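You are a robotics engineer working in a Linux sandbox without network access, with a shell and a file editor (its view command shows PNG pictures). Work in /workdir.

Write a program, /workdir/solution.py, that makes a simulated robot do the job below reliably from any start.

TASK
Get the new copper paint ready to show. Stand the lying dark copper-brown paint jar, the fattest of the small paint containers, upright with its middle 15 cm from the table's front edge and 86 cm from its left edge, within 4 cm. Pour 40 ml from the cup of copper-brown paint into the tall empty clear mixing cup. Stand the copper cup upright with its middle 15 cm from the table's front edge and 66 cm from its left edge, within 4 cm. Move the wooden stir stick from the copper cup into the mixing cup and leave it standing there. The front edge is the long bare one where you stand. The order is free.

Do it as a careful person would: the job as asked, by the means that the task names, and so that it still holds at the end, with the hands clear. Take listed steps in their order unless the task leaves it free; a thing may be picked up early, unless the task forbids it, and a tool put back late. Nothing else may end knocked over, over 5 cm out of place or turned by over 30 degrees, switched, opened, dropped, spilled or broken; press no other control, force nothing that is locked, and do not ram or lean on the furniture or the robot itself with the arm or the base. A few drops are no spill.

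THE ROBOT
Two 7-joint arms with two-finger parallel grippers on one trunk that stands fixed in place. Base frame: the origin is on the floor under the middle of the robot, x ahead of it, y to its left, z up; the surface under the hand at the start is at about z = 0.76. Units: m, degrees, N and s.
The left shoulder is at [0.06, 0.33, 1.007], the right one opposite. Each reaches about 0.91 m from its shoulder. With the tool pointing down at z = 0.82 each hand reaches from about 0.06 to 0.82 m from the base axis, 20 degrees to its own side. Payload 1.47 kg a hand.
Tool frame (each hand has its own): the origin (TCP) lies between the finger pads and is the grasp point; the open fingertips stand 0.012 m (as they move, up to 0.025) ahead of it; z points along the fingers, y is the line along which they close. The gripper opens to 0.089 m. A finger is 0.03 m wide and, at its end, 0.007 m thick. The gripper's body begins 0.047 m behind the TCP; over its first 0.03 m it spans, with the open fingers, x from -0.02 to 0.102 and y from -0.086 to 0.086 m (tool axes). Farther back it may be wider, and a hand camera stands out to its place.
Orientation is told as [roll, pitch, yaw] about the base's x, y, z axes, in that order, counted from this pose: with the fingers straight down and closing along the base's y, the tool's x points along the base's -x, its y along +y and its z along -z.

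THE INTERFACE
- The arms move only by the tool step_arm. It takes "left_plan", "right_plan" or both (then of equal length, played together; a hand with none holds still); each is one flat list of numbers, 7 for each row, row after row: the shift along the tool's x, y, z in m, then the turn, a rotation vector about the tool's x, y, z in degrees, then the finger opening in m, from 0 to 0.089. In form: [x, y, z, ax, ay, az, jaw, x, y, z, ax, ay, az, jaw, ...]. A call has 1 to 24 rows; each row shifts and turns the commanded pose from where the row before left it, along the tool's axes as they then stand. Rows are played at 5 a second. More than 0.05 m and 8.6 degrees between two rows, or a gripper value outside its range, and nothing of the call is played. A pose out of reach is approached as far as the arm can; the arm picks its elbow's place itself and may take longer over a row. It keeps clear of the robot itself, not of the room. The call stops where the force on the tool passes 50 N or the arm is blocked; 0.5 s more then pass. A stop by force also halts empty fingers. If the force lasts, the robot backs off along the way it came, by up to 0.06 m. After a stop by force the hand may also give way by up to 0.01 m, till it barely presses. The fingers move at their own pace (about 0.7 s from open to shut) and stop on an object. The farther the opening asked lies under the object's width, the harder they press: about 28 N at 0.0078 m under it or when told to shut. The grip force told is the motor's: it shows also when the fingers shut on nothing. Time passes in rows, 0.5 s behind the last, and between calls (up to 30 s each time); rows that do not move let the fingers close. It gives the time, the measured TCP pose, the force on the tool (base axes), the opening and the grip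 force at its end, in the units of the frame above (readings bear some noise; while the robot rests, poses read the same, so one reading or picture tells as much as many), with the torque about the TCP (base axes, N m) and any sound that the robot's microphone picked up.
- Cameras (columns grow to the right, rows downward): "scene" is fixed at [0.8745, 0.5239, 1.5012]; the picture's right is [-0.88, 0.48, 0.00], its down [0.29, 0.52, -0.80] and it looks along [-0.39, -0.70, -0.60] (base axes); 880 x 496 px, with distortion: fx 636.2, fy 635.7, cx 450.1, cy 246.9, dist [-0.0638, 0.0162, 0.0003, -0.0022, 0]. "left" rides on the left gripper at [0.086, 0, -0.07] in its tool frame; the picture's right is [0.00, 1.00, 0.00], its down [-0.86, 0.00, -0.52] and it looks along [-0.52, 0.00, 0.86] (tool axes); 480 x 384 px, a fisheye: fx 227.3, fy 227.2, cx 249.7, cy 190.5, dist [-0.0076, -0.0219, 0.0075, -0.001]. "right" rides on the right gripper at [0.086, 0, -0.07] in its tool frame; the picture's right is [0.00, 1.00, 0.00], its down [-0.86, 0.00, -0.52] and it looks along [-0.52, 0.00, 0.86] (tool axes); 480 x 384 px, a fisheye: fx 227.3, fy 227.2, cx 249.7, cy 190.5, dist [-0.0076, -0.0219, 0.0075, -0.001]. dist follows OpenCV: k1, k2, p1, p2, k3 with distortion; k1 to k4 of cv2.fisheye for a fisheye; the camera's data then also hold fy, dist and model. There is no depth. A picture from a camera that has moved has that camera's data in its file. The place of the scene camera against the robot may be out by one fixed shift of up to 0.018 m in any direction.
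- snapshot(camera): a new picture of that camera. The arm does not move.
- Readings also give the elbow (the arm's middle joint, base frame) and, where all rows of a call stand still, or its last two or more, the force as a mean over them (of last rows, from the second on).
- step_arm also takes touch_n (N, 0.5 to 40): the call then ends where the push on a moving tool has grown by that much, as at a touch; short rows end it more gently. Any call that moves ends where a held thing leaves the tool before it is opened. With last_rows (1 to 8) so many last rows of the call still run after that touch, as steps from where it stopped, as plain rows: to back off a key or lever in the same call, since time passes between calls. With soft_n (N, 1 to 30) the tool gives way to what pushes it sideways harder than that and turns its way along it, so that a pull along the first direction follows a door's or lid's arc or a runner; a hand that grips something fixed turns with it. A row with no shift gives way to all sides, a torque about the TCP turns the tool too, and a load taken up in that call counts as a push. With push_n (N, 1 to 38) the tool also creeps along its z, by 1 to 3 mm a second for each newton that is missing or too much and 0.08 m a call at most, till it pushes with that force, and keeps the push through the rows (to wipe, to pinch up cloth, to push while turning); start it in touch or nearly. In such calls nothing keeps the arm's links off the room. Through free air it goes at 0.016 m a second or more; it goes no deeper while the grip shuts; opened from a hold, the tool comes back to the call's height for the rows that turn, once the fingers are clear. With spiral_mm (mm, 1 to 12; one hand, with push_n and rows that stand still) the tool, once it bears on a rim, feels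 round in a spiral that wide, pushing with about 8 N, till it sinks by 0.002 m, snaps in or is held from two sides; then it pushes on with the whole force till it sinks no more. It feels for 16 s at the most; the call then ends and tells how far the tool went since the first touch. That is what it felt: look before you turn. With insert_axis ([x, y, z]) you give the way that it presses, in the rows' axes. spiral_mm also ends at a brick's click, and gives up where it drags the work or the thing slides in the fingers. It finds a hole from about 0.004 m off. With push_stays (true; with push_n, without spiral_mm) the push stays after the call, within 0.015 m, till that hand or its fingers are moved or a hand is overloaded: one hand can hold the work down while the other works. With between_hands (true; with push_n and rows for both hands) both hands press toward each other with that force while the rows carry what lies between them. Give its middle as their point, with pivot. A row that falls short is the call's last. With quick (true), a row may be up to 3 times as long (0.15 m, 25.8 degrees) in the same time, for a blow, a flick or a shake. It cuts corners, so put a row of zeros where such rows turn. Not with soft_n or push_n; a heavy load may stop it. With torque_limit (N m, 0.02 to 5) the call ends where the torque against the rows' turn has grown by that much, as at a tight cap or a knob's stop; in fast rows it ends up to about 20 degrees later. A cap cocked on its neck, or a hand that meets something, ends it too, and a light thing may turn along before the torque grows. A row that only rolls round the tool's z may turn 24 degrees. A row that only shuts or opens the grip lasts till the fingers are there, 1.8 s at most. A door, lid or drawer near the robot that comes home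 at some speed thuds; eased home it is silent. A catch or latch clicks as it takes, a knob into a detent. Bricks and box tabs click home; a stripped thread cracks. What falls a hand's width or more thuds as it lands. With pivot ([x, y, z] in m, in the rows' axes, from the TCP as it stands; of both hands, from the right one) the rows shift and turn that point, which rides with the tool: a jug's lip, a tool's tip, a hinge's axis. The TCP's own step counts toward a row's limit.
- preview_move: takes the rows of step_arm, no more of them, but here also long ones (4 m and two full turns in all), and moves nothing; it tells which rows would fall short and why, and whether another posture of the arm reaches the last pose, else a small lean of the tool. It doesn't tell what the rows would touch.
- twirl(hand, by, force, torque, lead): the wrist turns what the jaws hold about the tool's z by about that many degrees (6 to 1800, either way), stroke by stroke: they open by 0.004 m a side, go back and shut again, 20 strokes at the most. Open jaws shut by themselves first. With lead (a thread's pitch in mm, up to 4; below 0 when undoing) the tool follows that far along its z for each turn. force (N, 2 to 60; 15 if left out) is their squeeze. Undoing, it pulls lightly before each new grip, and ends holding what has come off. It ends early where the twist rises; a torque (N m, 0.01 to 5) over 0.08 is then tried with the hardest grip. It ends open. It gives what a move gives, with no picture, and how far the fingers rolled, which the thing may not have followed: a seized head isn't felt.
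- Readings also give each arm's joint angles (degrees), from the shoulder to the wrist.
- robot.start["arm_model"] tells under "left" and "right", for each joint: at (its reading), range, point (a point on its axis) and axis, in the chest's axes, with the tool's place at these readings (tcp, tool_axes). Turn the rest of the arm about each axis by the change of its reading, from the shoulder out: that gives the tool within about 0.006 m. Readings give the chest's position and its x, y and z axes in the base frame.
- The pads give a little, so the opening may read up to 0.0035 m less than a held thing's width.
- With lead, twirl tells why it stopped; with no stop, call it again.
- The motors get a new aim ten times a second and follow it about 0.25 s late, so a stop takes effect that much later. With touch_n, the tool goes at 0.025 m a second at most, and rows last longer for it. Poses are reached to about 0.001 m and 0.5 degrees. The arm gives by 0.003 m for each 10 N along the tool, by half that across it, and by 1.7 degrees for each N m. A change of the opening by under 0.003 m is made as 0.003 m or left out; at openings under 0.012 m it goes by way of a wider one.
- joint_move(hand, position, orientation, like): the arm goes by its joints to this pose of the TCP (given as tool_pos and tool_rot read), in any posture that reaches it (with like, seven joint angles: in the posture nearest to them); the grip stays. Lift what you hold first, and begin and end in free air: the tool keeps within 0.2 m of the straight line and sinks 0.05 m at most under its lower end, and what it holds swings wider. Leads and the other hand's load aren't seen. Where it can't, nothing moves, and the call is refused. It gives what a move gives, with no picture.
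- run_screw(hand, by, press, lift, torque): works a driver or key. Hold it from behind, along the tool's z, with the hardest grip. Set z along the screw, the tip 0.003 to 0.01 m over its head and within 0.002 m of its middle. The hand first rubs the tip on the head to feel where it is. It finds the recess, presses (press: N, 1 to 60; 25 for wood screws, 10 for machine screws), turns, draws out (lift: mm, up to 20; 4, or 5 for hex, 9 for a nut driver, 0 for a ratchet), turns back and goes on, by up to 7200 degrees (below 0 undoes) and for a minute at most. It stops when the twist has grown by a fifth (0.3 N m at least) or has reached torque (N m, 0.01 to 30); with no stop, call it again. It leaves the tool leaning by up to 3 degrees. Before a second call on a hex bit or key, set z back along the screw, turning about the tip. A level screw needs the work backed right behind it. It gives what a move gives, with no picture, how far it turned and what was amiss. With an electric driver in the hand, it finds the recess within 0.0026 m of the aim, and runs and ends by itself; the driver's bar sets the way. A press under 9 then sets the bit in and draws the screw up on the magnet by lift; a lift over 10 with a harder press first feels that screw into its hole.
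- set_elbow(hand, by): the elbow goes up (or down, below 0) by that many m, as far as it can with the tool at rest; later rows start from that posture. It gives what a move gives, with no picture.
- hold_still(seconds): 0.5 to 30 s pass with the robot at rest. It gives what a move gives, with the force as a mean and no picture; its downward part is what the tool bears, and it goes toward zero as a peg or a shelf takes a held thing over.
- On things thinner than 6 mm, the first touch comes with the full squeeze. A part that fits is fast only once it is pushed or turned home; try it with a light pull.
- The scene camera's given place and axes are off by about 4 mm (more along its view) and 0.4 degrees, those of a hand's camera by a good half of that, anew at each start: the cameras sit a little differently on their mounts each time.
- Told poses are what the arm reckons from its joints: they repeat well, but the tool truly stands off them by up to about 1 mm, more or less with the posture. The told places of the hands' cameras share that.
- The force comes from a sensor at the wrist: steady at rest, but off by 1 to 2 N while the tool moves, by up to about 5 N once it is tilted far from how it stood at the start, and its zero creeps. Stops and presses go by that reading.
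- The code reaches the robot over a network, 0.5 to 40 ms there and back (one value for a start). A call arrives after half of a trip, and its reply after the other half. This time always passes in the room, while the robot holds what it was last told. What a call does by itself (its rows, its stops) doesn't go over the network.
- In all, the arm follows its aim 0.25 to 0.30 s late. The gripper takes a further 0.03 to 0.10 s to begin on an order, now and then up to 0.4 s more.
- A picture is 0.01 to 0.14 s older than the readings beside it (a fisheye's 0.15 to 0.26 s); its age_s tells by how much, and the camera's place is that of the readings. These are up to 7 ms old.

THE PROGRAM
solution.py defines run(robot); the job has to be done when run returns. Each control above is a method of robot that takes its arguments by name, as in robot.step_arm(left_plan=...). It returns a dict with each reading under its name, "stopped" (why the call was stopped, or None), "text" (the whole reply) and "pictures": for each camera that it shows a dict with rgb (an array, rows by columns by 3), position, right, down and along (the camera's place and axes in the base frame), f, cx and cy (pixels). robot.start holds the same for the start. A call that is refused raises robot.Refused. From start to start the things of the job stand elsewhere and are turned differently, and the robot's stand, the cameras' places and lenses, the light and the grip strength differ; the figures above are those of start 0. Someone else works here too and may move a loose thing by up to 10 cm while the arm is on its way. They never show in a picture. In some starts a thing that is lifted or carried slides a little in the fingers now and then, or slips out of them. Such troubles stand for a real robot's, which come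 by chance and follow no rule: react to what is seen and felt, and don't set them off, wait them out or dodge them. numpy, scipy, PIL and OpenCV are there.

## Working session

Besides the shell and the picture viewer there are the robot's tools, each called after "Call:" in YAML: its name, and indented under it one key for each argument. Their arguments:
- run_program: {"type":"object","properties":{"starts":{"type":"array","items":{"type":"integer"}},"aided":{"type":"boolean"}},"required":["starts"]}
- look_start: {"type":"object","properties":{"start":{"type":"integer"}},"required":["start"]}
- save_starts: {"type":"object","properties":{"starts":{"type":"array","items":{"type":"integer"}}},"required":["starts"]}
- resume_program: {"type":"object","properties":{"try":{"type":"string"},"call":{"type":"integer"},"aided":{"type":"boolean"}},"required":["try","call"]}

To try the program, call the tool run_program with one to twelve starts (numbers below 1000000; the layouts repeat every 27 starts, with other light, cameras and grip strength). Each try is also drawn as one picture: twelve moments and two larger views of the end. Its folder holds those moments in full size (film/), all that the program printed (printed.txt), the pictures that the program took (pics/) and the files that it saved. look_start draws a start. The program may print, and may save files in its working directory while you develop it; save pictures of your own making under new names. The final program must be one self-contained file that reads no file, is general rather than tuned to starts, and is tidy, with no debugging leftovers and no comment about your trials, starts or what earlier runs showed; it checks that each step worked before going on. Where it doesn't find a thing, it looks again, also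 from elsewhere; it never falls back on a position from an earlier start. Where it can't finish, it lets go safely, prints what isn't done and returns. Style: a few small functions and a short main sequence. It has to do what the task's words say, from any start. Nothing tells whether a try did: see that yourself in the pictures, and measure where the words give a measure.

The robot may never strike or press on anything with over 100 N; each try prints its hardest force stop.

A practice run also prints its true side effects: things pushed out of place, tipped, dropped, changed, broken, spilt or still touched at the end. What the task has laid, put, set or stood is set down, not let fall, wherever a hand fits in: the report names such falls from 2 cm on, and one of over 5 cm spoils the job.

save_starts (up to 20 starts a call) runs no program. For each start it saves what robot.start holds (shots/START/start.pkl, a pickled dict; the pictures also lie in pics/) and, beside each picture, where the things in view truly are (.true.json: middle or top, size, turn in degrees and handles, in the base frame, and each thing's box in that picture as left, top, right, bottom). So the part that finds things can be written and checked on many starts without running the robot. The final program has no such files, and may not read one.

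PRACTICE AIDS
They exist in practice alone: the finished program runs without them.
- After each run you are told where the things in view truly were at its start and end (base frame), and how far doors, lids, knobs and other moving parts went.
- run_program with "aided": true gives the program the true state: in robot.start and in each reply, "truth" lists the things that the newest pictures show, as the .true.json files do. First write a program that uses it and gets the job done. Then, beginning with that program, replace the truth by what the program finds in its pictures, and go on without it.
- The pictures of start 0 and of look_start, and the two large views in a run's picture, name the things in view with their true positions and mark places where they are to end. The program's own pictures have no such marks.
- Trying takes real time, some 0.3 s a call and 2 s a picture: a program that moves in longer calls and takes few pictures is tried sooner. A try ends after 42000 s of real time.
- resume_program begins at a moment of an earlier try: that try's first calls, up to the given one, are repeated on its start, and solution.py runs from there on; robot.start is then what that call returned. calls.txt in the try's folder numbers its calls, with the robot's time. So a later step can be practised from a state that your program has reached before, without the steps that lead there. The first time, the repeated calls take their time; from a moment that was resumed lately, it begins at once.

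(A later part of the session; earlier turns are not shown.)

View /workdir/runs/002_start1/pics/000_scene.png

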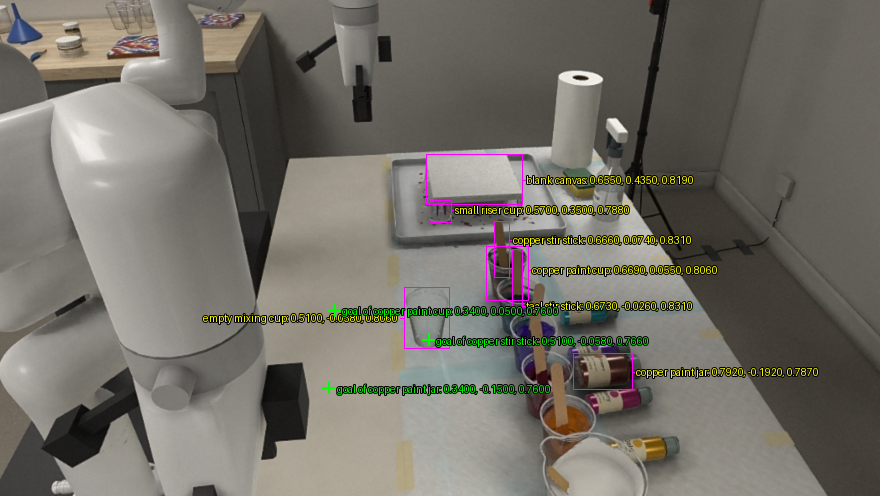

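```bash
cd /workdir; cat > tab.py <<'E'
import pickle,json,numpy as np
allnames={}
for s in range(40):
    d=pickle.load(open(f'shots/{s}/start.pkl','rb'))
    T={}
    for c in ['scene','left','right']:
        for t in json.load(open(f'shots/{s}/pics/000_{c}.true.json'))['things']:
            T[t['name']]=t
            allnames[t['name']]=t
    def f(n):
        t=T.get(n)
        if not t: return '-'
        return f"{t.get('centre',t.get('top'))} y{t['yaw']} t{t.get('tilt','')}"
    print(s,'jar',f('copper paint jar'),'| tab',f('bare table front'),'| cup',f('copper paint cup'),'| mix',f('empty mixing cup'),'| st',f('copper stir stick'))
    print('     cam',d['pictures']['scene']['position'],d['pictures']['scene']['rgb'].shape,d['pictures']['left']['rgb'].shape,d['pictures']['left'].get('model'),d['pictures']['left']['f'],d['left_tool_pos'],d['right_tool_pos'],d['chest position'], T['copper paint jar']['size'],T['copper paint cup']['size'],T['empty mixing cup']['size'])
for n,t in allnames.items(): print(t)
E
python3 tab.py
```

```text
0 jar [0.792, -0.192, 0.787] y-88.0 t90 | tab [0.317, -0.2, 0.76] y-90.0 t | cup [0.669, 0.055, 0.806] y-90.0 t0 | mix [0.542, -0.07, 0.806] y97.0 t0 | st [0.666, 0.074, 0.831] y-169.0 t30
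     cam [0.8745 0.5239 1.5012] (496, 880, 3) (384, 480, 3) fisheye 227.3 [0.3752, 0.113, 1.1542] [0.3513, -0.1731, 1.1884] [0.0, -0.0, 1.0069] [0.051, 0.05, 0.098] [0.073, 0.073, 0.088] [0.073, 0.071, 0.088]
1 jar [0.792, -0.192, 0.787] y-88.0 t90 | tab [0.317, -0.2, 0.76] y-90.0 t | cup [0.669, 0.055, 0.806] y-90.0 t0 | mix [0.51, -0.058, 0.806] y54.0 t0 | st [0.666, 0.074, 0.831] y-169.0 t30
     cam [ 0.4551 -0.8927  1.5366] (496, 880, 3) (384, 480, 3) fisheye 227.3 [0.419, 0.1966, 1.1043] [0.3403, -0.6163, 1.1244] [-0.0002, 0.0001, 1.0071] [0.051, 0.05, 0.098] [0.073, 0.073, 0.088] [0.073, 0.071, 0.088]
2 jar [0.792, -0.092, 0.787] y-88.0 t90 | tab [0.317, -0.1, 0.76] y-90.0 t | cup [0.669, 0.155, 0.806] y-90.0 t0 | mix [0.552, 0.051, 0.806] y130.0 t0 | st [0.666, 0.174, 0.831] y-169.0 t30
     cam [ 1.0042 -0.3152  1.6506] (496, 880, 3) (384, 480, 3) fisheye 227.3 [0.4106, 0.2133, 1.0972] [0.3866, -0.5614, 1.1031] [-0.0, 0.0, 1.0071] [0.051, 0.05, 0.098] [0.073, 0.073, 0.088] [0.073, 0.071, 0.088]
3 jar [0.792, -0.192, 0.787] y-88.0 t90 | tab [0.317, -0.2, 0.76] y-90.0 t | cup [0.669, 0.055, 0.806] y-90.0 t0 | mix [0.512, -0.07, 0.806] y-8.0 t0 | st [0.666, 0.074, 0.831] y-169.0 t30
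     cam [ 0.9986 -0.5071  1.5091] (496, 880, 3) (384, 480, 3) fisheye 227.3 [0.3763, 0.1098, 1.186] [0.4132, -0.208, 1.0937] [-0.0, 0.0001, 1.0069] [0.051, 0.05, 0.098] [0.073, 0.073, 0.088] [0.073, 0.071, 0.088]
4 jar [0.792, -0.192, 0.787] y-88.0 t90 | tab [0.317, -0.2, 0.76] y-90.0 t | cup [0.669, 0.055, 0.806] y-90.0 t0 | mix [0.529, -0.039, 0.806] y104.0 t0 | st [0.666, 0.074, 0.831] y-169.0 t30
     cam [0.8242 0.221  1.5905] (496, 880, 3) (384, 480, 3) fisheye 227.3 [0.378, 0.1032, 1.0892] [0.3427, -0.614, 1.1345] [0.0, 0.0001, 1.0069] [0.051, 0.05, 0.098] [0.073, 0.073, 0.088] [0.073, 0.071, 0.088]
5 jar [0.792, -0.242, 0.787] y-88.0 t90 | tab [0.317, -0.25, 0.76] y-90.0 t | cup [0.669, 0.005, 0.806] y-90.0 t0 | mix [0.546, -0.097, 0.806] y-131.0 t0 | st [0.666, 0.024, 0.831] y-169.0 t30
     cam [0.9073 0.2046 1.7011] (496, 880, 3) (384, 480, 3) fisheye 227.3 [0.3722, 0.1227, 1.1791] [0.3411, -0.1929, 1.11] [-0.0001, 0.0, 1.007] [0.051, 0.05, 0.098] [0.073, 0.073, 0.088] [0.073, 0.071, 0.088]
6 jar [0.792, -0.192, 0.787] y-88.0 t90 | tab [0.317, -0.2, 0.76] y-90.0 t | cup [0.669, 0.055, 0.806] y-90.0 t0 | mix [0.539, -0.034, 0.806] y128.0 t0 | st [0.666, 0.074, 0.831] y-169.0 t30
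     cam [1.0712 0.1401 1.5896] (496, 880, 3) (384, 480, 3) fisheye 227.3 [0.3722, 0.1213, 1.1431] [0.3524, -0.1715, 1.1617] [-0.0, 0.0001, 1.0071] [0.051, 0.05, 0.098] [0.073, 0.073, 0.088] [0.073, 0.071, 0.088]
7 jar [0.842, -0.142, 0.787] y-88.0 t90 | tab [0.367, -0.15, 0.76] y-90.0 t | cup [0.719, 0.105, 0.806] y-90.0 t0 | mix [0.579, 0.019, 0.806] y90.0 t0 | st [0.716, 0.124, 0.831] y-169.0 t30
     cam [0.8669 0.1674 1.7122] (496, 880, 3) (384, 480, 3) fisheye 227.3 [0.4092, 0.2158, 1.1028] [0.4549, -0.6623, 1.0611] [-0.0001, 0.0001, 1.0068] [0.051, 0.05, 0.098] [0.073, 0.073, 0.088] [0.073, 0.071, 0.088]
8 jar [0.792, -0.192, 0.787] y-88.0 t90 | tab [0.317, -0.2, 0.76] y-90.0 t | cup [0.669, 0.055, 0.806] y-90.0 t0 | mix [0.507, -0.047, 0.806] y86.0 t0 | st [0.666, 0.074, 0.831] y-169.0 t30
     cam [1.0868 0.1951 1.5601] (496, 880, 3) (384, 480, 3) fisheye 227.3 [0.3646, 0.1424, 1.1812] [0.4042, -0.2252, 1.0897] [0.0002, -0.0001, 1.0069] [0.051, 0.05, 0.098] [0.073, 0.073, 0.088] [0.073, 0.071, 0.088]
9 jar [0.792, -0.192, 0.787] y-88.0 t90 | tab [0.317, -0.2, 0.76] y-90.0 t | cup [0.669, 0.055, 0.806] y-90.0 t0 | mix [0.546, -0.06, 0.806] y-23.0 t0 | st [0.666, 0.074, 0.831] y-169.0 t30
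     cam [1.2044 0.4877 1.5883] (496, 880, 3) (384, 480, 3) fisheye 227.3 [0.3659, 0.1398, 1.1059] [0.3404, -0.6165, 1.1133] [0.0002, -0.0001, 1.007] [0.051, 0.05, 0.098] [0.073, 0.073, 0.088] [0.073, 0.071, 0.088]
10 jar [0.792, -0.242, 0.787] y-88.0 t90 | tab [0.317, -0.25, 0.76] y-90.0 t | cup [0.669, 0.005, 0.806] y-90.0 t0 | mix [0.535, -0.119, 0.806] y21.0 t0 | st [0.666, 0.024, 0.831] y-169.0 t30
     cam [0.8517 0.3455 1.661 ] (496, 880, 3) (384, 480, 3) fisheye 227.3 [0.3731, 0.118, 1.0932] [0.3816, -0.2611, 1.0946] [-0.0, -0.0, 1.0071] [0.051, 0.05, 0.098] [0.073, 0.073, 0.088] [0.073, 0.071, 0.088]
11 jar [0.792, -0.192, 0.787] y-88.0 t90 | tab [0.317, -0.2, 0.76] y-90.0 t | cup [0.669, 0.055, 0.806] y-90.0 t0 | mix [0.523, -0.057, 0.806] y-130.0 t0 | st [0.666, 0.074, 0.831] y-169.0 t30
     cam [1.2077 0.1382 1.4256] (496, 880, 3) (384, 480, 3) fisheye 227.3 [0.3646, 0.1426, 1.1294] [0.3555, -0.1642, 1.091] [-0.0001, 0.0001, 1.007] [0.051, 0.05, 0.098] [0.073, 0.073, 0.088] [0.073, 0.071, 0.088]
12 jar [0.792, -0.192, 0.787] y-88.0 t90 | tab [0.317, -0.2, 0.76] y-90.0 t | cup [0.669, 0.055, 0.806] y-90.0 t0 | mix [0.518, -0.066, 0.806] y164.0 t0 | st [0.666, 0.074, 0.831] y-169.0 t30
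     cam [ 0.9352 -0.5625  1.634 ] (496, 880, 3) (384, 480, 3) fisheye 227.3 [0.3634, 0.1461, 1.1665] [0.3395, -0.6167, 1.1356] [-0.0, 0.0, 1.0071] [0.051, 0.05, 0.098] [0.073, 0.073, 0.088] [0.073, 0.071, 0.088]
13 jar [0.792, -0.192, 0.787] y-88.0 t90 | tab [0.317, -0.2, 0.76] y-90.0 t | cup [0.669, 0.055, 0.806] y-90.0 t0 | mix [0.51, -0.031, 0.806] y72.0 t0 | st [0.666, 0.074, 0.831] y-169.0 t30
     cam [ 0.9074 -0.5569  1.5462] (496, 880, 3) (384, 480, 3) fisheye 227.3 [0.3728, 0.1196, 1.1054] [0.3469, -0.1819, 1.1072] [0.0002, -0.0, 1.007] [0.051, 0.05, 0.098] [0.073, 0.073, 0.088] [0.073, 0.071, 0.088]
14 jar [0.792, -0.242, 0.787] y-88.0 t90 | tab [0.317, -0.25, 0.76] y-90.0 t | cup [0.669, 0.005, 0.806] y-90.0 t0 | mix [0.532, -0.098, 0.806] y-53.0 t0 | st [0.666, 0.024, 0.831] y-169.0 t30
     cam [ 0.9988 -0.0417  1.6779] (496, 880, 3) (384, 480, 3) fisheye 227.3 [0.3852, 0.0727, 1.0977] [0.4059, -0.2227, 1.0939] [0.0001, -0.0, 1.0071] [0.051, 0.05, 0.098] [0.073, 0.073, 0.088] [0.073, 0.071, 0.088]
15 jar [0.792, -0.192, 0.787] y-88.0 t90 | tab [0.317, -0.2, 0.76] y-90.0 t | cup [0.669, 0.055, 0.806] y-90.0 t0 | mix [0.498, -0.033, 0.806] y176.0 t0 | st [0.666, 0.074, 0.831] y-169.0 t30
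     cam [ 1.0193 -0.0163  1.663 ] (496, 880, 3) (384, 480, 3) fisheye 227.3 [0.3715, 0.1202, 1.0824] [0.3517, -0.1724, 1.1879] [-0.0001, 0.0001, 1.0068] [0.051, 0.05, 0.098] [0.073, 0.073, 0.088] [0.073, 0.071, 0.088]
16 jar [0.792, -0.142, 0.787] y-88.0 t90 | tab [0.317, -0.15, 0.76] y-90.0 t | cup [0.669, 0.105, 0.806] y-90.0 t0 | mix [0.535, -0.004, 0.806] y-98.0 t0 | st [0.666, 0.124, 0.831] y-169.0 t30
     cam [ 0.9812 -0.1905  1.6662] (496, 880, 3) (384, 480, 3) fisheye 227.3 [0.3654, 0.1417, 1.1852] [0.3533, -0.1681, 1.1768] [0.0, 0.0, 1.0068] [0.051, 0.05, 0.098] [0.073, 0.073, 0.088] [0.073, 0.071, 0.088]
17 jar [0.792, -0.242, 0.787] y-88.0 t90 | tab [0.317, -0.25, 0.76] y-90.0 t | cup [0.669, 0.005, 0.806] y-90.0 t0 | mix [0.53, -0.083, 0.806] y-134.0 t0 | st [0.666, 0.025, 0.831] y-169.0 t30
     cam [0.8783 0.2523 1.674 ] (496, 880, 3) (384, 480, 3) fisheye 227.3 [0.3846, 0.0731, 1.1699] [0.3253, -0.2185, 1.1821] [-0.0001, -0.0001, 1.007] [0.051, 0.05, 0.098] [0.073, 0.073, 0.088] [0.073, 0.071, 0.088]
18 jar [0.792, -0.192, 0.787] y-88.0 t90 | tab [0.317, -0.2, 0.76] y-90.0 t | cup [0.669, 0.055, 0.806] y-90.0 t0 | mix [0.523, -0.065, 0.806] y-7.0 t0 | st [0.666, 0.074, 0.831] y-169.0 t30
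     cam [0.7759 0.1926 1.6393] (496, 880, 3) (384, 480, 3) fisheye 227.3 [0.3768, 0.107, 1.1396] [0.3401, -0.6166, 1.1465] [0.0001, 0.0001, 1.007] [0.051, 0.05, 0.098] [0.073, 0.073, 0.088] [0.073, 0.071, 0.088]
19 jar [0.792, -0.142, 0.787] y-88.0 t90 | tab [0.317, -0.15, 0.76] y-90.0 t | cup [0.669, 0.105, 0.806] y-90.0 t0 | mix [0.548, 0.009, 0.806] y-59.0 t0 | st [0.666, 0.124, 0.831] y-169.0 t30
     cam [ 1.0907 -0.2447  1.6192] (496, 880, 3) (384, 480, 3) fisheye 227.3 [0.3585, 0.1571, 1.1482] [0.4546, -0.6626, 1.0611] [-0.0, -0.0002, 1.0069] [0.051, 0.05, 0.098] [0.073, 0.073, 0.088] [0.073, 0.071, 0.088]
20 jar [0.792, -0.242, 0.787] y-88.0 t90 | tab [0.317, -0.25, 0.76] y-90.0 t | cup [0.669, 0.005, 0.806] y-90.0 t0 | mix [0.545, -0.08, 0.806] y-14.0 t0 | st [0.666, 0.024, 0.831] y-169.0 t30
     cam [ 1.0229 -0.027   1.6648] (496, 880, 3) (384, 480, 3) fisheye 227.3 [0.3795, 0.0968, 1.1173] [0.3817, -0.2612, 1.0871] [-0.0001, 0.0, 1.007] [0.051, 0.05, 0.098] [0.073, 0.073, 0.088] [0.073, 0.071, 0.088]
21 jar [0.792, -0.192, 0.787] y-88.0 t90 | tab [0.317, -0.2, 0.76] y-90.0 t | cup [0.669, 0.055, 0.806] y-90.0 t0 | mix [0.55, -0.043, 0.806] y63.0 t0 | st [0.666, 0.074, 0.831] y-169.0 t30
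     cam [0.972  0.3719 1.5759] (496, 880, 3) (384, 480, 3) fisheye 227.3 [0.3653, 0.1401, 1.1025] [0.3555, -0.165, 1.1025] [-0.0001, 0.0001, 1.007] [0.051, 0.05, 0.098] [0.073, 0.073, 0.088] [0.073, 0.071, 0.088]
22 jar [0.792, -0.142, 0.787] y-88.0 t90 | tab [0.317, -0.15, 0.76] y-90.0 t | cup [0.669, 0.105, 0.806] y-90.0 t0 | mix [0.484, 0.001, 0.806] y-82.0 t0 | st [0.666, 0.124, 0.831] y-169.0 t30
     cam [0.78   0.489  1.6723] (496, 880, 3) (384, 480, 3) fisheye 227.3 [0.4067, 0.2213, 1.0813] [0.359, -0.1562, 1.1801] [-0.0003, -0.0, 1.007] [0.051, 0.05, 0.098] [0.073, 0.073, 0.088] [0.073, 0.071, 0.088]
23 jar [0.792, -0.192, 0.787] y-88.0 t90 | tab [0.317, -0.2, 0.76] y-90.0 t | cup [0.669, 0.055, 0.806] y-90.0 t0 | mix [0.534, -0.043, 0.806] y-16.0 t0 | st [0.666, 0.074, 0.831] y-169.0 t30
     cam [1.0896 0.1478 1.5644] (496, 880, 3) (384, 480, 3) fisheye 227.3 [0.3691, 0.1292, 1.1483] [0.3989, -0.2353, 1.1043] [0.0001, 0.0001, 1.0069] [0.051, 0.05, 0.098] [0.073, 0.073, 0.088] [0.073, 0.071, 0.088]
24 jar [0.792, -0.242, 0.787] y-88.0 t90 | tab [0.317, -0.25, 0.76] y-90.0 t | cup [0.669, 0.005, 0.806] y-90.0 t0 | mix [0.503, -0.118, 0.806] y-106.0 t0 | st [0.666, 0.024, 0.831] y-169.0 t30
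     cam [0.7909 0.5064 1.5764] (496, 880, 3) (384, 480, 3) fisheye 227.3 [0.3697, 0.1288, 1.1558] [0.4186, -0.2621, 1.1028] [0.0001, 0.0, 1.0068] [0.051, 0.05, 0.098] [0.073, 0.073, 0.088] [0.073, 0.071, 0.088]
25 jar [0.792, -0.242, 0.787] y-88.0 t90 | tab [0.317, -0.25, 0.76] y-90.0 t | cup [0.669, 0.005, 0.806] y-90.0 t0 | mix [0.551, -0.118, 0.806] y-7.0 t0 | st [0.666, 0.024, 0.831] y-169.0 t30
     cam [0.853  0.1922 1.5842] (496, 880, 3) (384, 480, 3) fisheye 227.3 [0.3827, 0.0825, 1.1595] [0.313, -0.6404, 1.146] [0.0, 0.0002, 1.0071] [0.051, 0.05, 0.098] [0.073, 0.073, 0.088] [0.073, 0.071, 0.088]
26 jar [0.792, -0.142, 0.787] y-88.0 t90 | tab [0.317, -0.15, 0.76] y-90.0 t | cup [0.669, 0.105, 0.806] y-90.0 t0 | mix [0.52, 0.007, 0.806] y-152.0 t0 | st [0.666, 0.125, 0.831] y-169.0 t30
     cam [0.6873 0.324  1.6301] (496, 880, 3) (384, 480, 3) fisheye 227.3 [0.3603, 0.1536, 1.1656] [0.455, -0.6625, 1.0611] [-0.0, 0.0001, 1.007] [0.051, 0.05, 0.098] [0.073, 0.073, 0.088] [0.073, 0.071, 0.088]
27 jar [0.792, -0.192, 0.787] y-88.0 t90 | tab [0.317, -0.2, 0.76] y-90.0 t | cup [0.669, 0.055, 0.806] y-90.0 t0 | mix [0.542, -0.07, 0.806] y97.0 t0 | st [0.666, 0.074, 0.831] y-169.0 t30
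     cam [0.908  0.3491 1.6241] (496, 880, 3) (384, 480, 3) fisheye 227.3 [0.3778, 0.1033, 1.1091] [0.4179, -0.199, 1.0868] [0.0001, 0.0001, 1.0071] [0.051, 0.05, 0.098] [0.073, 0.073, 0.088] [0.073, 0.071, 0.088]
28 jar [0.792, -0.192, 0.787] y-88.0 t90 | tab [0.317, -0.2, 0.76] y-90.0 t | cup [0.669, 0.055, 0.806] y-90.0 t0 | mix [0.51, -0.058, 0.806] y54.0 t0 | st [0.666, 0.074, 0.831] y-169.0 t30
     cam [0.7474 0.5786 1.5139] (496, 880, 3) (384, 480, 3) fisheye 227.3 [0.3682, 0.1336, 1.1337] [0.4323, -0.2465, 1.1418] [-0.0001, 0.0001, 1.007] [0.051, 0.05, 0.098] [0.073, 0.073, 0.088] [0.073, 0.071, 0.088]
29 jar [0.792, -0.092, 0.787] y-88.0 t90 | tab [0.317, -0.1, 0.76] y-90.0 t | cup [0.669, 0.155, 0.806] y-90.0 t0 | mix [0.552, 0.051, 0.806] y130.0 t0 | st [0.666, 0.174, 0.831] y-169.0 t30
     cam [ 1.0284 -0.1492  1.6454] (496, 880, 3) (384, 480, 3) fisheye 227.3 [0.3355, 0.2019, 1.1608] [0.3867, -0.5617, 1.0895] [-0.0001, 0.0001, 1.0069] [0.051, 0.05, 0.098] [0.073, 0.073, 0.088] [0.073, 0.071, 0.088]
30 jar [0.792, -0.192, 0.787] y-88.0 t90 | tab [0.317, -0.2, 0.76] y-90.0 t | cup [0.669, 0.055, 0.806] y-90.0 t0 | mix [0.512, -0.07, 0.806] y-8.0 t0 | st [0.666, 0.074, 0.831] y-169.0 t30
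     cam [0.7239 0.2183 1.6435] (496, 880, 3) (384, 480, 3) fisheye 227.3 [0.3761, 0.1103, 1.1695] [0.3392, -0.6176, 1.1451] [0.0, -0.0, 1.0069] [0.051, 0.05, 0.098] [0.073, 0.073, 0.088] [0.073, 0.071, 0.088]
31 jar [0.792, -0.192, 0.787] y-88.0 t90 | tab [0.317, -0.2, 0.76] y-90.0 t | cup [0.669, 0.055, 0.806] y-90.0 t0 | mix [0.529, -0.039, 0.806] y104.0 t0 | st [0.666, 0.074, 0.831] y-169.0 t30
     cam [0.7042 0.2534 1.6456] (496, 880, 3) (384, 480, 3) fisheye 227.3 [0.3617, 0.15, 1.1019] [0.3427, -0.6137, 1.1208] [0.0001, 0.0, 1.0069] [0.051, 0.05, 0.098] [0.073, 0.073, 0.088] [0.073, 0.071, 0.088]
32 jar [0.792, -0.242, 0.787] y-88.0 t90 | tab [0.317, -0.25, 0.76] y-90.0 t | cup [0.669, 0.005, 0.806] y-90.0 t0 | mix [0.546, -0.097, 0.806] y-131.0 t0 | st [0.666, 0.024, 0.831] y-169.0 t30
     cam [0.9071 0.533  1.4724] (496, 880, 3) (384, 480, 3) fisheye 227.3 [0.3673, 0.1372, 1.0973] [0.4094, -0.2164, 1.0845] [0.0001, 0.0, 1.007] [0.051, 0.05, 0.098] [0.073, 0.073, 0.088] [0.073, 0.071, 0.088]
33 jar [0.792, -0.192, 0.787] y-88.0 t90 | tab [0.317, -0.2, 0.76] y-90.0 t | cup [0.669, 0.055, 0.806] y-90.0 t0 | mix [0.539, -0.034, 0.806] y128.0 t0 | st [0.666, 0.074, 0.831] y-169.0 t30
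     cam [1.1072 0.2968 1.467 ] (496, 880, 3) (384, 480, 3) fisheye 227.3 [0.3767, 0.1066, 1.129] [0.347, -0.1804, 1.1765] [0.0002, 0.0001, 1.0072] [0.051, 0.05, 0.098] [0.073, 0.073, 0.088] [0.073, 0.071, 0.088]
34 jar [0.842, -0.142, 0.787] y-88.0 t90 | tab [0.367, -0.15, 0.76] y-90.0 t | cup [0.719, 0.105, 0.806] y-90.0 t0 | mix [0.579, 0.019, 0.806] y90.0 t0 | st [0.716, 0.124, 0.831] y-169.0 t30
     cam [0.9984 0.0544 1.7392] (496, 880, 3) (384, 480, 3) fisheye 227.3 [0.3343, 0.2044, 1.1808] [0.4547, -0.6627, 1.0616] [0.0, -0.0, 1.0069] [0.051, 0.05, 0.098] [0.073, 0.073, 0.088] [0.073, 0.071, 0.088]
35 jar [0.792, -0.192, 0.787] y-88.0 t90 | tab [0.317, -0.2, 0.76] y-90.0 t | cup [0.669, 0.055, 0.806] y-90.0 t0 | mix [0.507, -0.047, 0.806] y86.0 t0 | st [0.666, 0.074, 0.831] y-169.0 t30
     cam [ 1.2252 -0.0673  1.4308] (496, 880, 3) (384, 480, 3) fisheye 227.3 [0.3639, 0.1448, 1.1842] [0.3505, -0.1744, 1.1619] [0.0, 0.0001, 1.0069] [0.051, 0.05, 0.098] [0.073, 0.073, 0.088] [0.073, 0.071, 0.088]
36 jar [0.792, -0.192, 0.787] y-88.0 t90 | tab [0.317, -0.2, 0.76] y-90.0 t | cup [0.669, 0.055, 0.806] y-90.0 t0 | mix [0.546, -0.06, 0.806] y-23.0 t0 | st [0.666, 0.075, 0.831] y-169.0 t30
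     cam [ 1.0749 -0.1214  1.609 ] (496, 880, 3) (384, 480, 3) fisheye 227.3 [0.3772, 0.1053, 1.1477] [0.4233, -0.1871, 1.0839] [0.0, -0.0001, 1.007] [0.051, 0.05, 0.098] [0.073, 0.073, 0.088] [0.073, 0.071, 0.088]
37 jar [0.792, -0.242, 0.787] y-88.0 t90 | tab [0.317, -0.25, 0.76] y-90.0 t | cup [0.669, 0.005, 0.806] y-90.0 t0 | mix [0.535, -0.119, 0.806] y21.0 t0 | st [0.666, 0.024, 0.831] y-169.0 t30
     cam [0.8836 0.3549 1.4391] (496, 880, 3) (384, 480, 3) fisheye 227.3 [0.3789, 0.0988, 1.0838] [0.3129, -0.6405, 1.1857] [-0.0, -0.0001, 1.0072] [0.051, 0.05, 0.098] [0.073, 0.073, 0.088] [0.073, 0.071, 0.088]
38 jar [0.792, -0.192, 0.787] y-88.0 t90 | tab [0.317, -0.2, 0.76] y-90.0 t | cup [0.669, 0.055, 0.806] y-90.0 t0 | mix [0.523, -0.057, 0.806] y-130.0 t0 | st [0.666, 0.074, 0.831] y-169.0 t30
     cam [1.1012 0.227  1.5177] (496, 880, 3) (384, 480, 3) fisheye 227.3 [0.3757, 0.108, 1.0986] [0.3442, -0.1863, 1.1085] [-0.0001, 0.0001, 1.0069] [0.051, 0.05, 0.098] [0.073, 0.073, 0.088] [0.073, 0.071, 0.088]
39 jar [0.792, -0.192, 0.787] y-88.0 t90 | tab [0.317, -0.2, 0.76] y-90.0 t | cup [0.669, 0.055, 0.806] y-90.0 t0 | mix [0.518, -0.066, 0.806] y164.0 t0 | st [0.666, 0.075, 0.831] y-169.0 t30
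     cam [1.0296 0.0446 1.5968] (496, 880, 3) (384, 480, 3) fisheye 227.3 [0.361, 0.1526, 1.1854] [0.3398, -0.617, 1.1047] [-0.0, -0.0, 1.0071] [0.051, 0.05, 0.098] [0.073, 0.073, 0.088] [0.073, 0.071, 0.088]
{'name': 'copper paint jar', 'centre': [0.792, -0.192, 0.787], 'size': [0.051, 0.05, 0.098], 'yaw': -88.0, 'tilt': 90, 'foot_top_z': [0.762, 0.812], 'box': [374, 260, 394, 285]}
{'name': 'bare table front', 'top': [0.317, -0.2, 0.76], 'size': [1.7, 0.22], 'yaw': -90.0}
{'name': 'copper paint cup', 'centre': [0.669, 0.055, 0.806], 'size': [0.073, 0.073, 0.088], 'yaw': -90.0, 'tilt': 0, 'foot_top_z': [0.762, 0.85], 'box': [435, 224, 465, 262]}
{'name': 'empty mixing cup', 'centre': [0.518, -0.066, 0.806], 'size': [0.073, 0.071, 0.088], 'yaw': 164.0, 'tilt': 0, 'foot_top_z': [0.762, 0.85], 'box': [433, 189, 465, 228]}
{'name': 'copper stir stick', 'centre': [0.666, 0.075, 0.831], 'size': [0.018, 0.002, 0.15], 'yaw': -169.0, 'tilt': 30, 'foot_top_z': [0.766, 0.896], 'box': [448, 234, 474, 262]}
{'name': 'cup pour', 'top': [0.518, -0.066, 0.766], 'size': [0.033, 0.033], 'yaw': 164.0}
{'name': 'small riser cup', 'centre': [0.57, 0.35, 0.788], 'size': [0.049, 0.047, 0.044], 'yaw': -90.0, 'tilt': 180, 'foot_top_z': [0.766, 0.81], 'box': [423, 200, 442, 221]}
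{'name': 'kitchen scale tare button', 'centre': [0.489, -0.755, 0.781], 'handles': [[0.489, -0.755, 0.783]], 'moves': 'slides', 'axis': [0.0, 0.0, -1.0], 'now': -0.0, 'shut_open': [0.0, 0.002], 'box': [179, 187, 187, 194]}
{'name': 'kitchen scale', 'centre': [0.575, -0.7, 0.771], 'size': [0.17, 0.22, 0.018], 'yaw': -90.0, 'tilt': 0, 'foot_top_z': [0.762, 0.78], 'box': [170, 178, 251, 257]}
{'name': 'teal stir stick', 'centre': [0.673, -0.026, 0.831], 'size': [0.018, 0.002, 0.15], 'yaw': 176.0, 'tilt': 30, 'foot_top_z': [0.766, 0.896], 'box': [303, 250, 332, 281]}
{'name': 'blank canvas', 'centre': [0.655, 0.485, 0.819], 'size': [0.203, 0.203, 0.017], 'yaw': -90.0, 'tilt': 0, 'foot_top_z': [0.81, 0.827], 'box': [407, 195, 466, 248]}
{'name': 'teal paint cup', 'centre': [0.671, -0.046, 0.806], 'size': [0.073, 0.073, 0.088], 'yaw': -90.0, 'tilt': 0, 'foot_top_z': [0.762, 0.85], 'box': [292, 236, 327, 279]}
{'name': 'spinner switch', 'centre': [0.508, -0.91, 0.784], 'moves': 'turns', 'axis': [0.0, 1.0, 0.0], 'pivot': [0.511, -0.91, 0.785], 'now': -12.0, 'shut_open': [-12.0, 12.0], 'box': [108, 153, 122, 160]}
{'name': 'violet stir stick', 'centre': [0.683, -0.126, 0.831], 'size': [0.018, 0.002, 0.15], 'yaw': 161.0, 'tilt': 30, 'foot_top_z': [0.766, 0.896], 'box': [266, 258, 294, 293]}
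{'name': 'berry stir stick', 'centre': [0.673, -0.219, 0.831], 'size': [0.018, 0.002, 0.15], 'yaw': -171.0, 'tilt': 30, 'foot_top_z': [0.766, 0.896], 'box': [229, 258, 252, 287]}
{'name': 'gold stir stick', 'centre': [0.681, -0.311, 0.831], 'size': [0.018, 0.002, 0.15], 'yaw': -173.0, 'tilt': 30, 'foot_top_z': [0.766, 0.896], 'box': [183, 242, 203, 277]}
{'name': 'berry paint cup', 'centre': [0.676, -0.238, 0.806], 'size': [0.073, 0.073, 0.088], 'yaw': -90.0, 'tilt': 0, 'foot_top_z': [0.762, 0.85], 'box': [202, 221, 242, 270]}
{'name': 'violet paint cup', 'centre': [0.676, -0.144, 0.806], 'size': [0.073, 0.073, 0.088], 'yaw': -90.0, 'tilt': 0, 'foot_top_z': [0.762, 0.85], 'box': [251, 221, 291, 270]}
{'name': 'gold paint cup', 'centre': [0.684, -0.33, 0.806], 'size': [0.073, 0.073, 0.088], 'yaw': -90.0, 'tilt': 0, 'foot_top_z': [0.762, 0.85], 'box': [161, 222, 199, 271]}
{'name': 'white stir stick', 'centre': [0.674, -0.447, 0.825], 'size': [0.018, 0.002, 0.15], 'yaw': -103.0, 'tilt': 39, 'foot_top_z': [0.766, 0.883]}
{'name': 'spinner plate', 'centre': [0.665, -0.91, 0.819], 'moves': 'turns', 'axis': [0.0, 0.0, 1.0], 'pivot': [0.665, -0.91, 0.762], 'now': -0.0, 'shut_open': [0.0, 360.0], 'box': [87, 189, 178, 266]}
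{'name': 'paint spinner', 'centre': [0.665, -0.91, 0.815], 'size': [0.32, 0.32, 0.106], 'yaw': -90.0, 'tilt': 0, 'foot_top_z': [0.762, 0.868], 'box': [58, 153, 206, 303]}
{'name': 'measuring jug', 'centre': [0.697, -0.415, 0.822], 'size': [0.163, 0.122, 0.12], 'yaw': 133.0, 'tilt': 0, 'foot_top_z': [0.762, 0.882], 'handles': [[0.75, -0.472, 0.837]], 'box': [342, 207, 416, 285]}
```

```bash
cd /workdir; mkdir -p v; cat > mont.py <<'E'
import sys,cv2,numpy as np
def mont(files,cols,out,scale=1.0):
    ims=[cv2.imread(f) if isinstance(f,str) else f for f in files]
    ims=[cv2.resize(i,None,fx=scale,fy=scale,interpolation=cv2.INTER_CUBIC if scale>1 else cv2.INTER_AREA) for i in ims]
    h=max(i.shape[0] for i in ims);w=max(i.shape[1] for i in ims)
    rows=(len(ims)+cols-1)//cols
    M=np.zeros((rows*h,cols*w,3),np.uint8)
    for k,i in enumerate(ims):
        r,c=divmod(k,cols);M[r*h:r*h+i.shape[0],c*w:c*w+i.shape[1]]=i
    cv2.imwrite(out,M)
if __name__=='__main__':
    mont(sys.argv[4:],int(sys.argv[2]),sys.argv[1],float(sys.argv[3]))
E
python3 mont.py v/a.png 2 1 shots/{2,3,4,7,9,11}/pics/000_scene.png; python3 mont.py v/b.png 2 2 shots/{2,7}/pics/000_left.png shots/{3,10}/pics/000_right.png
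```

```text
(no output)
```

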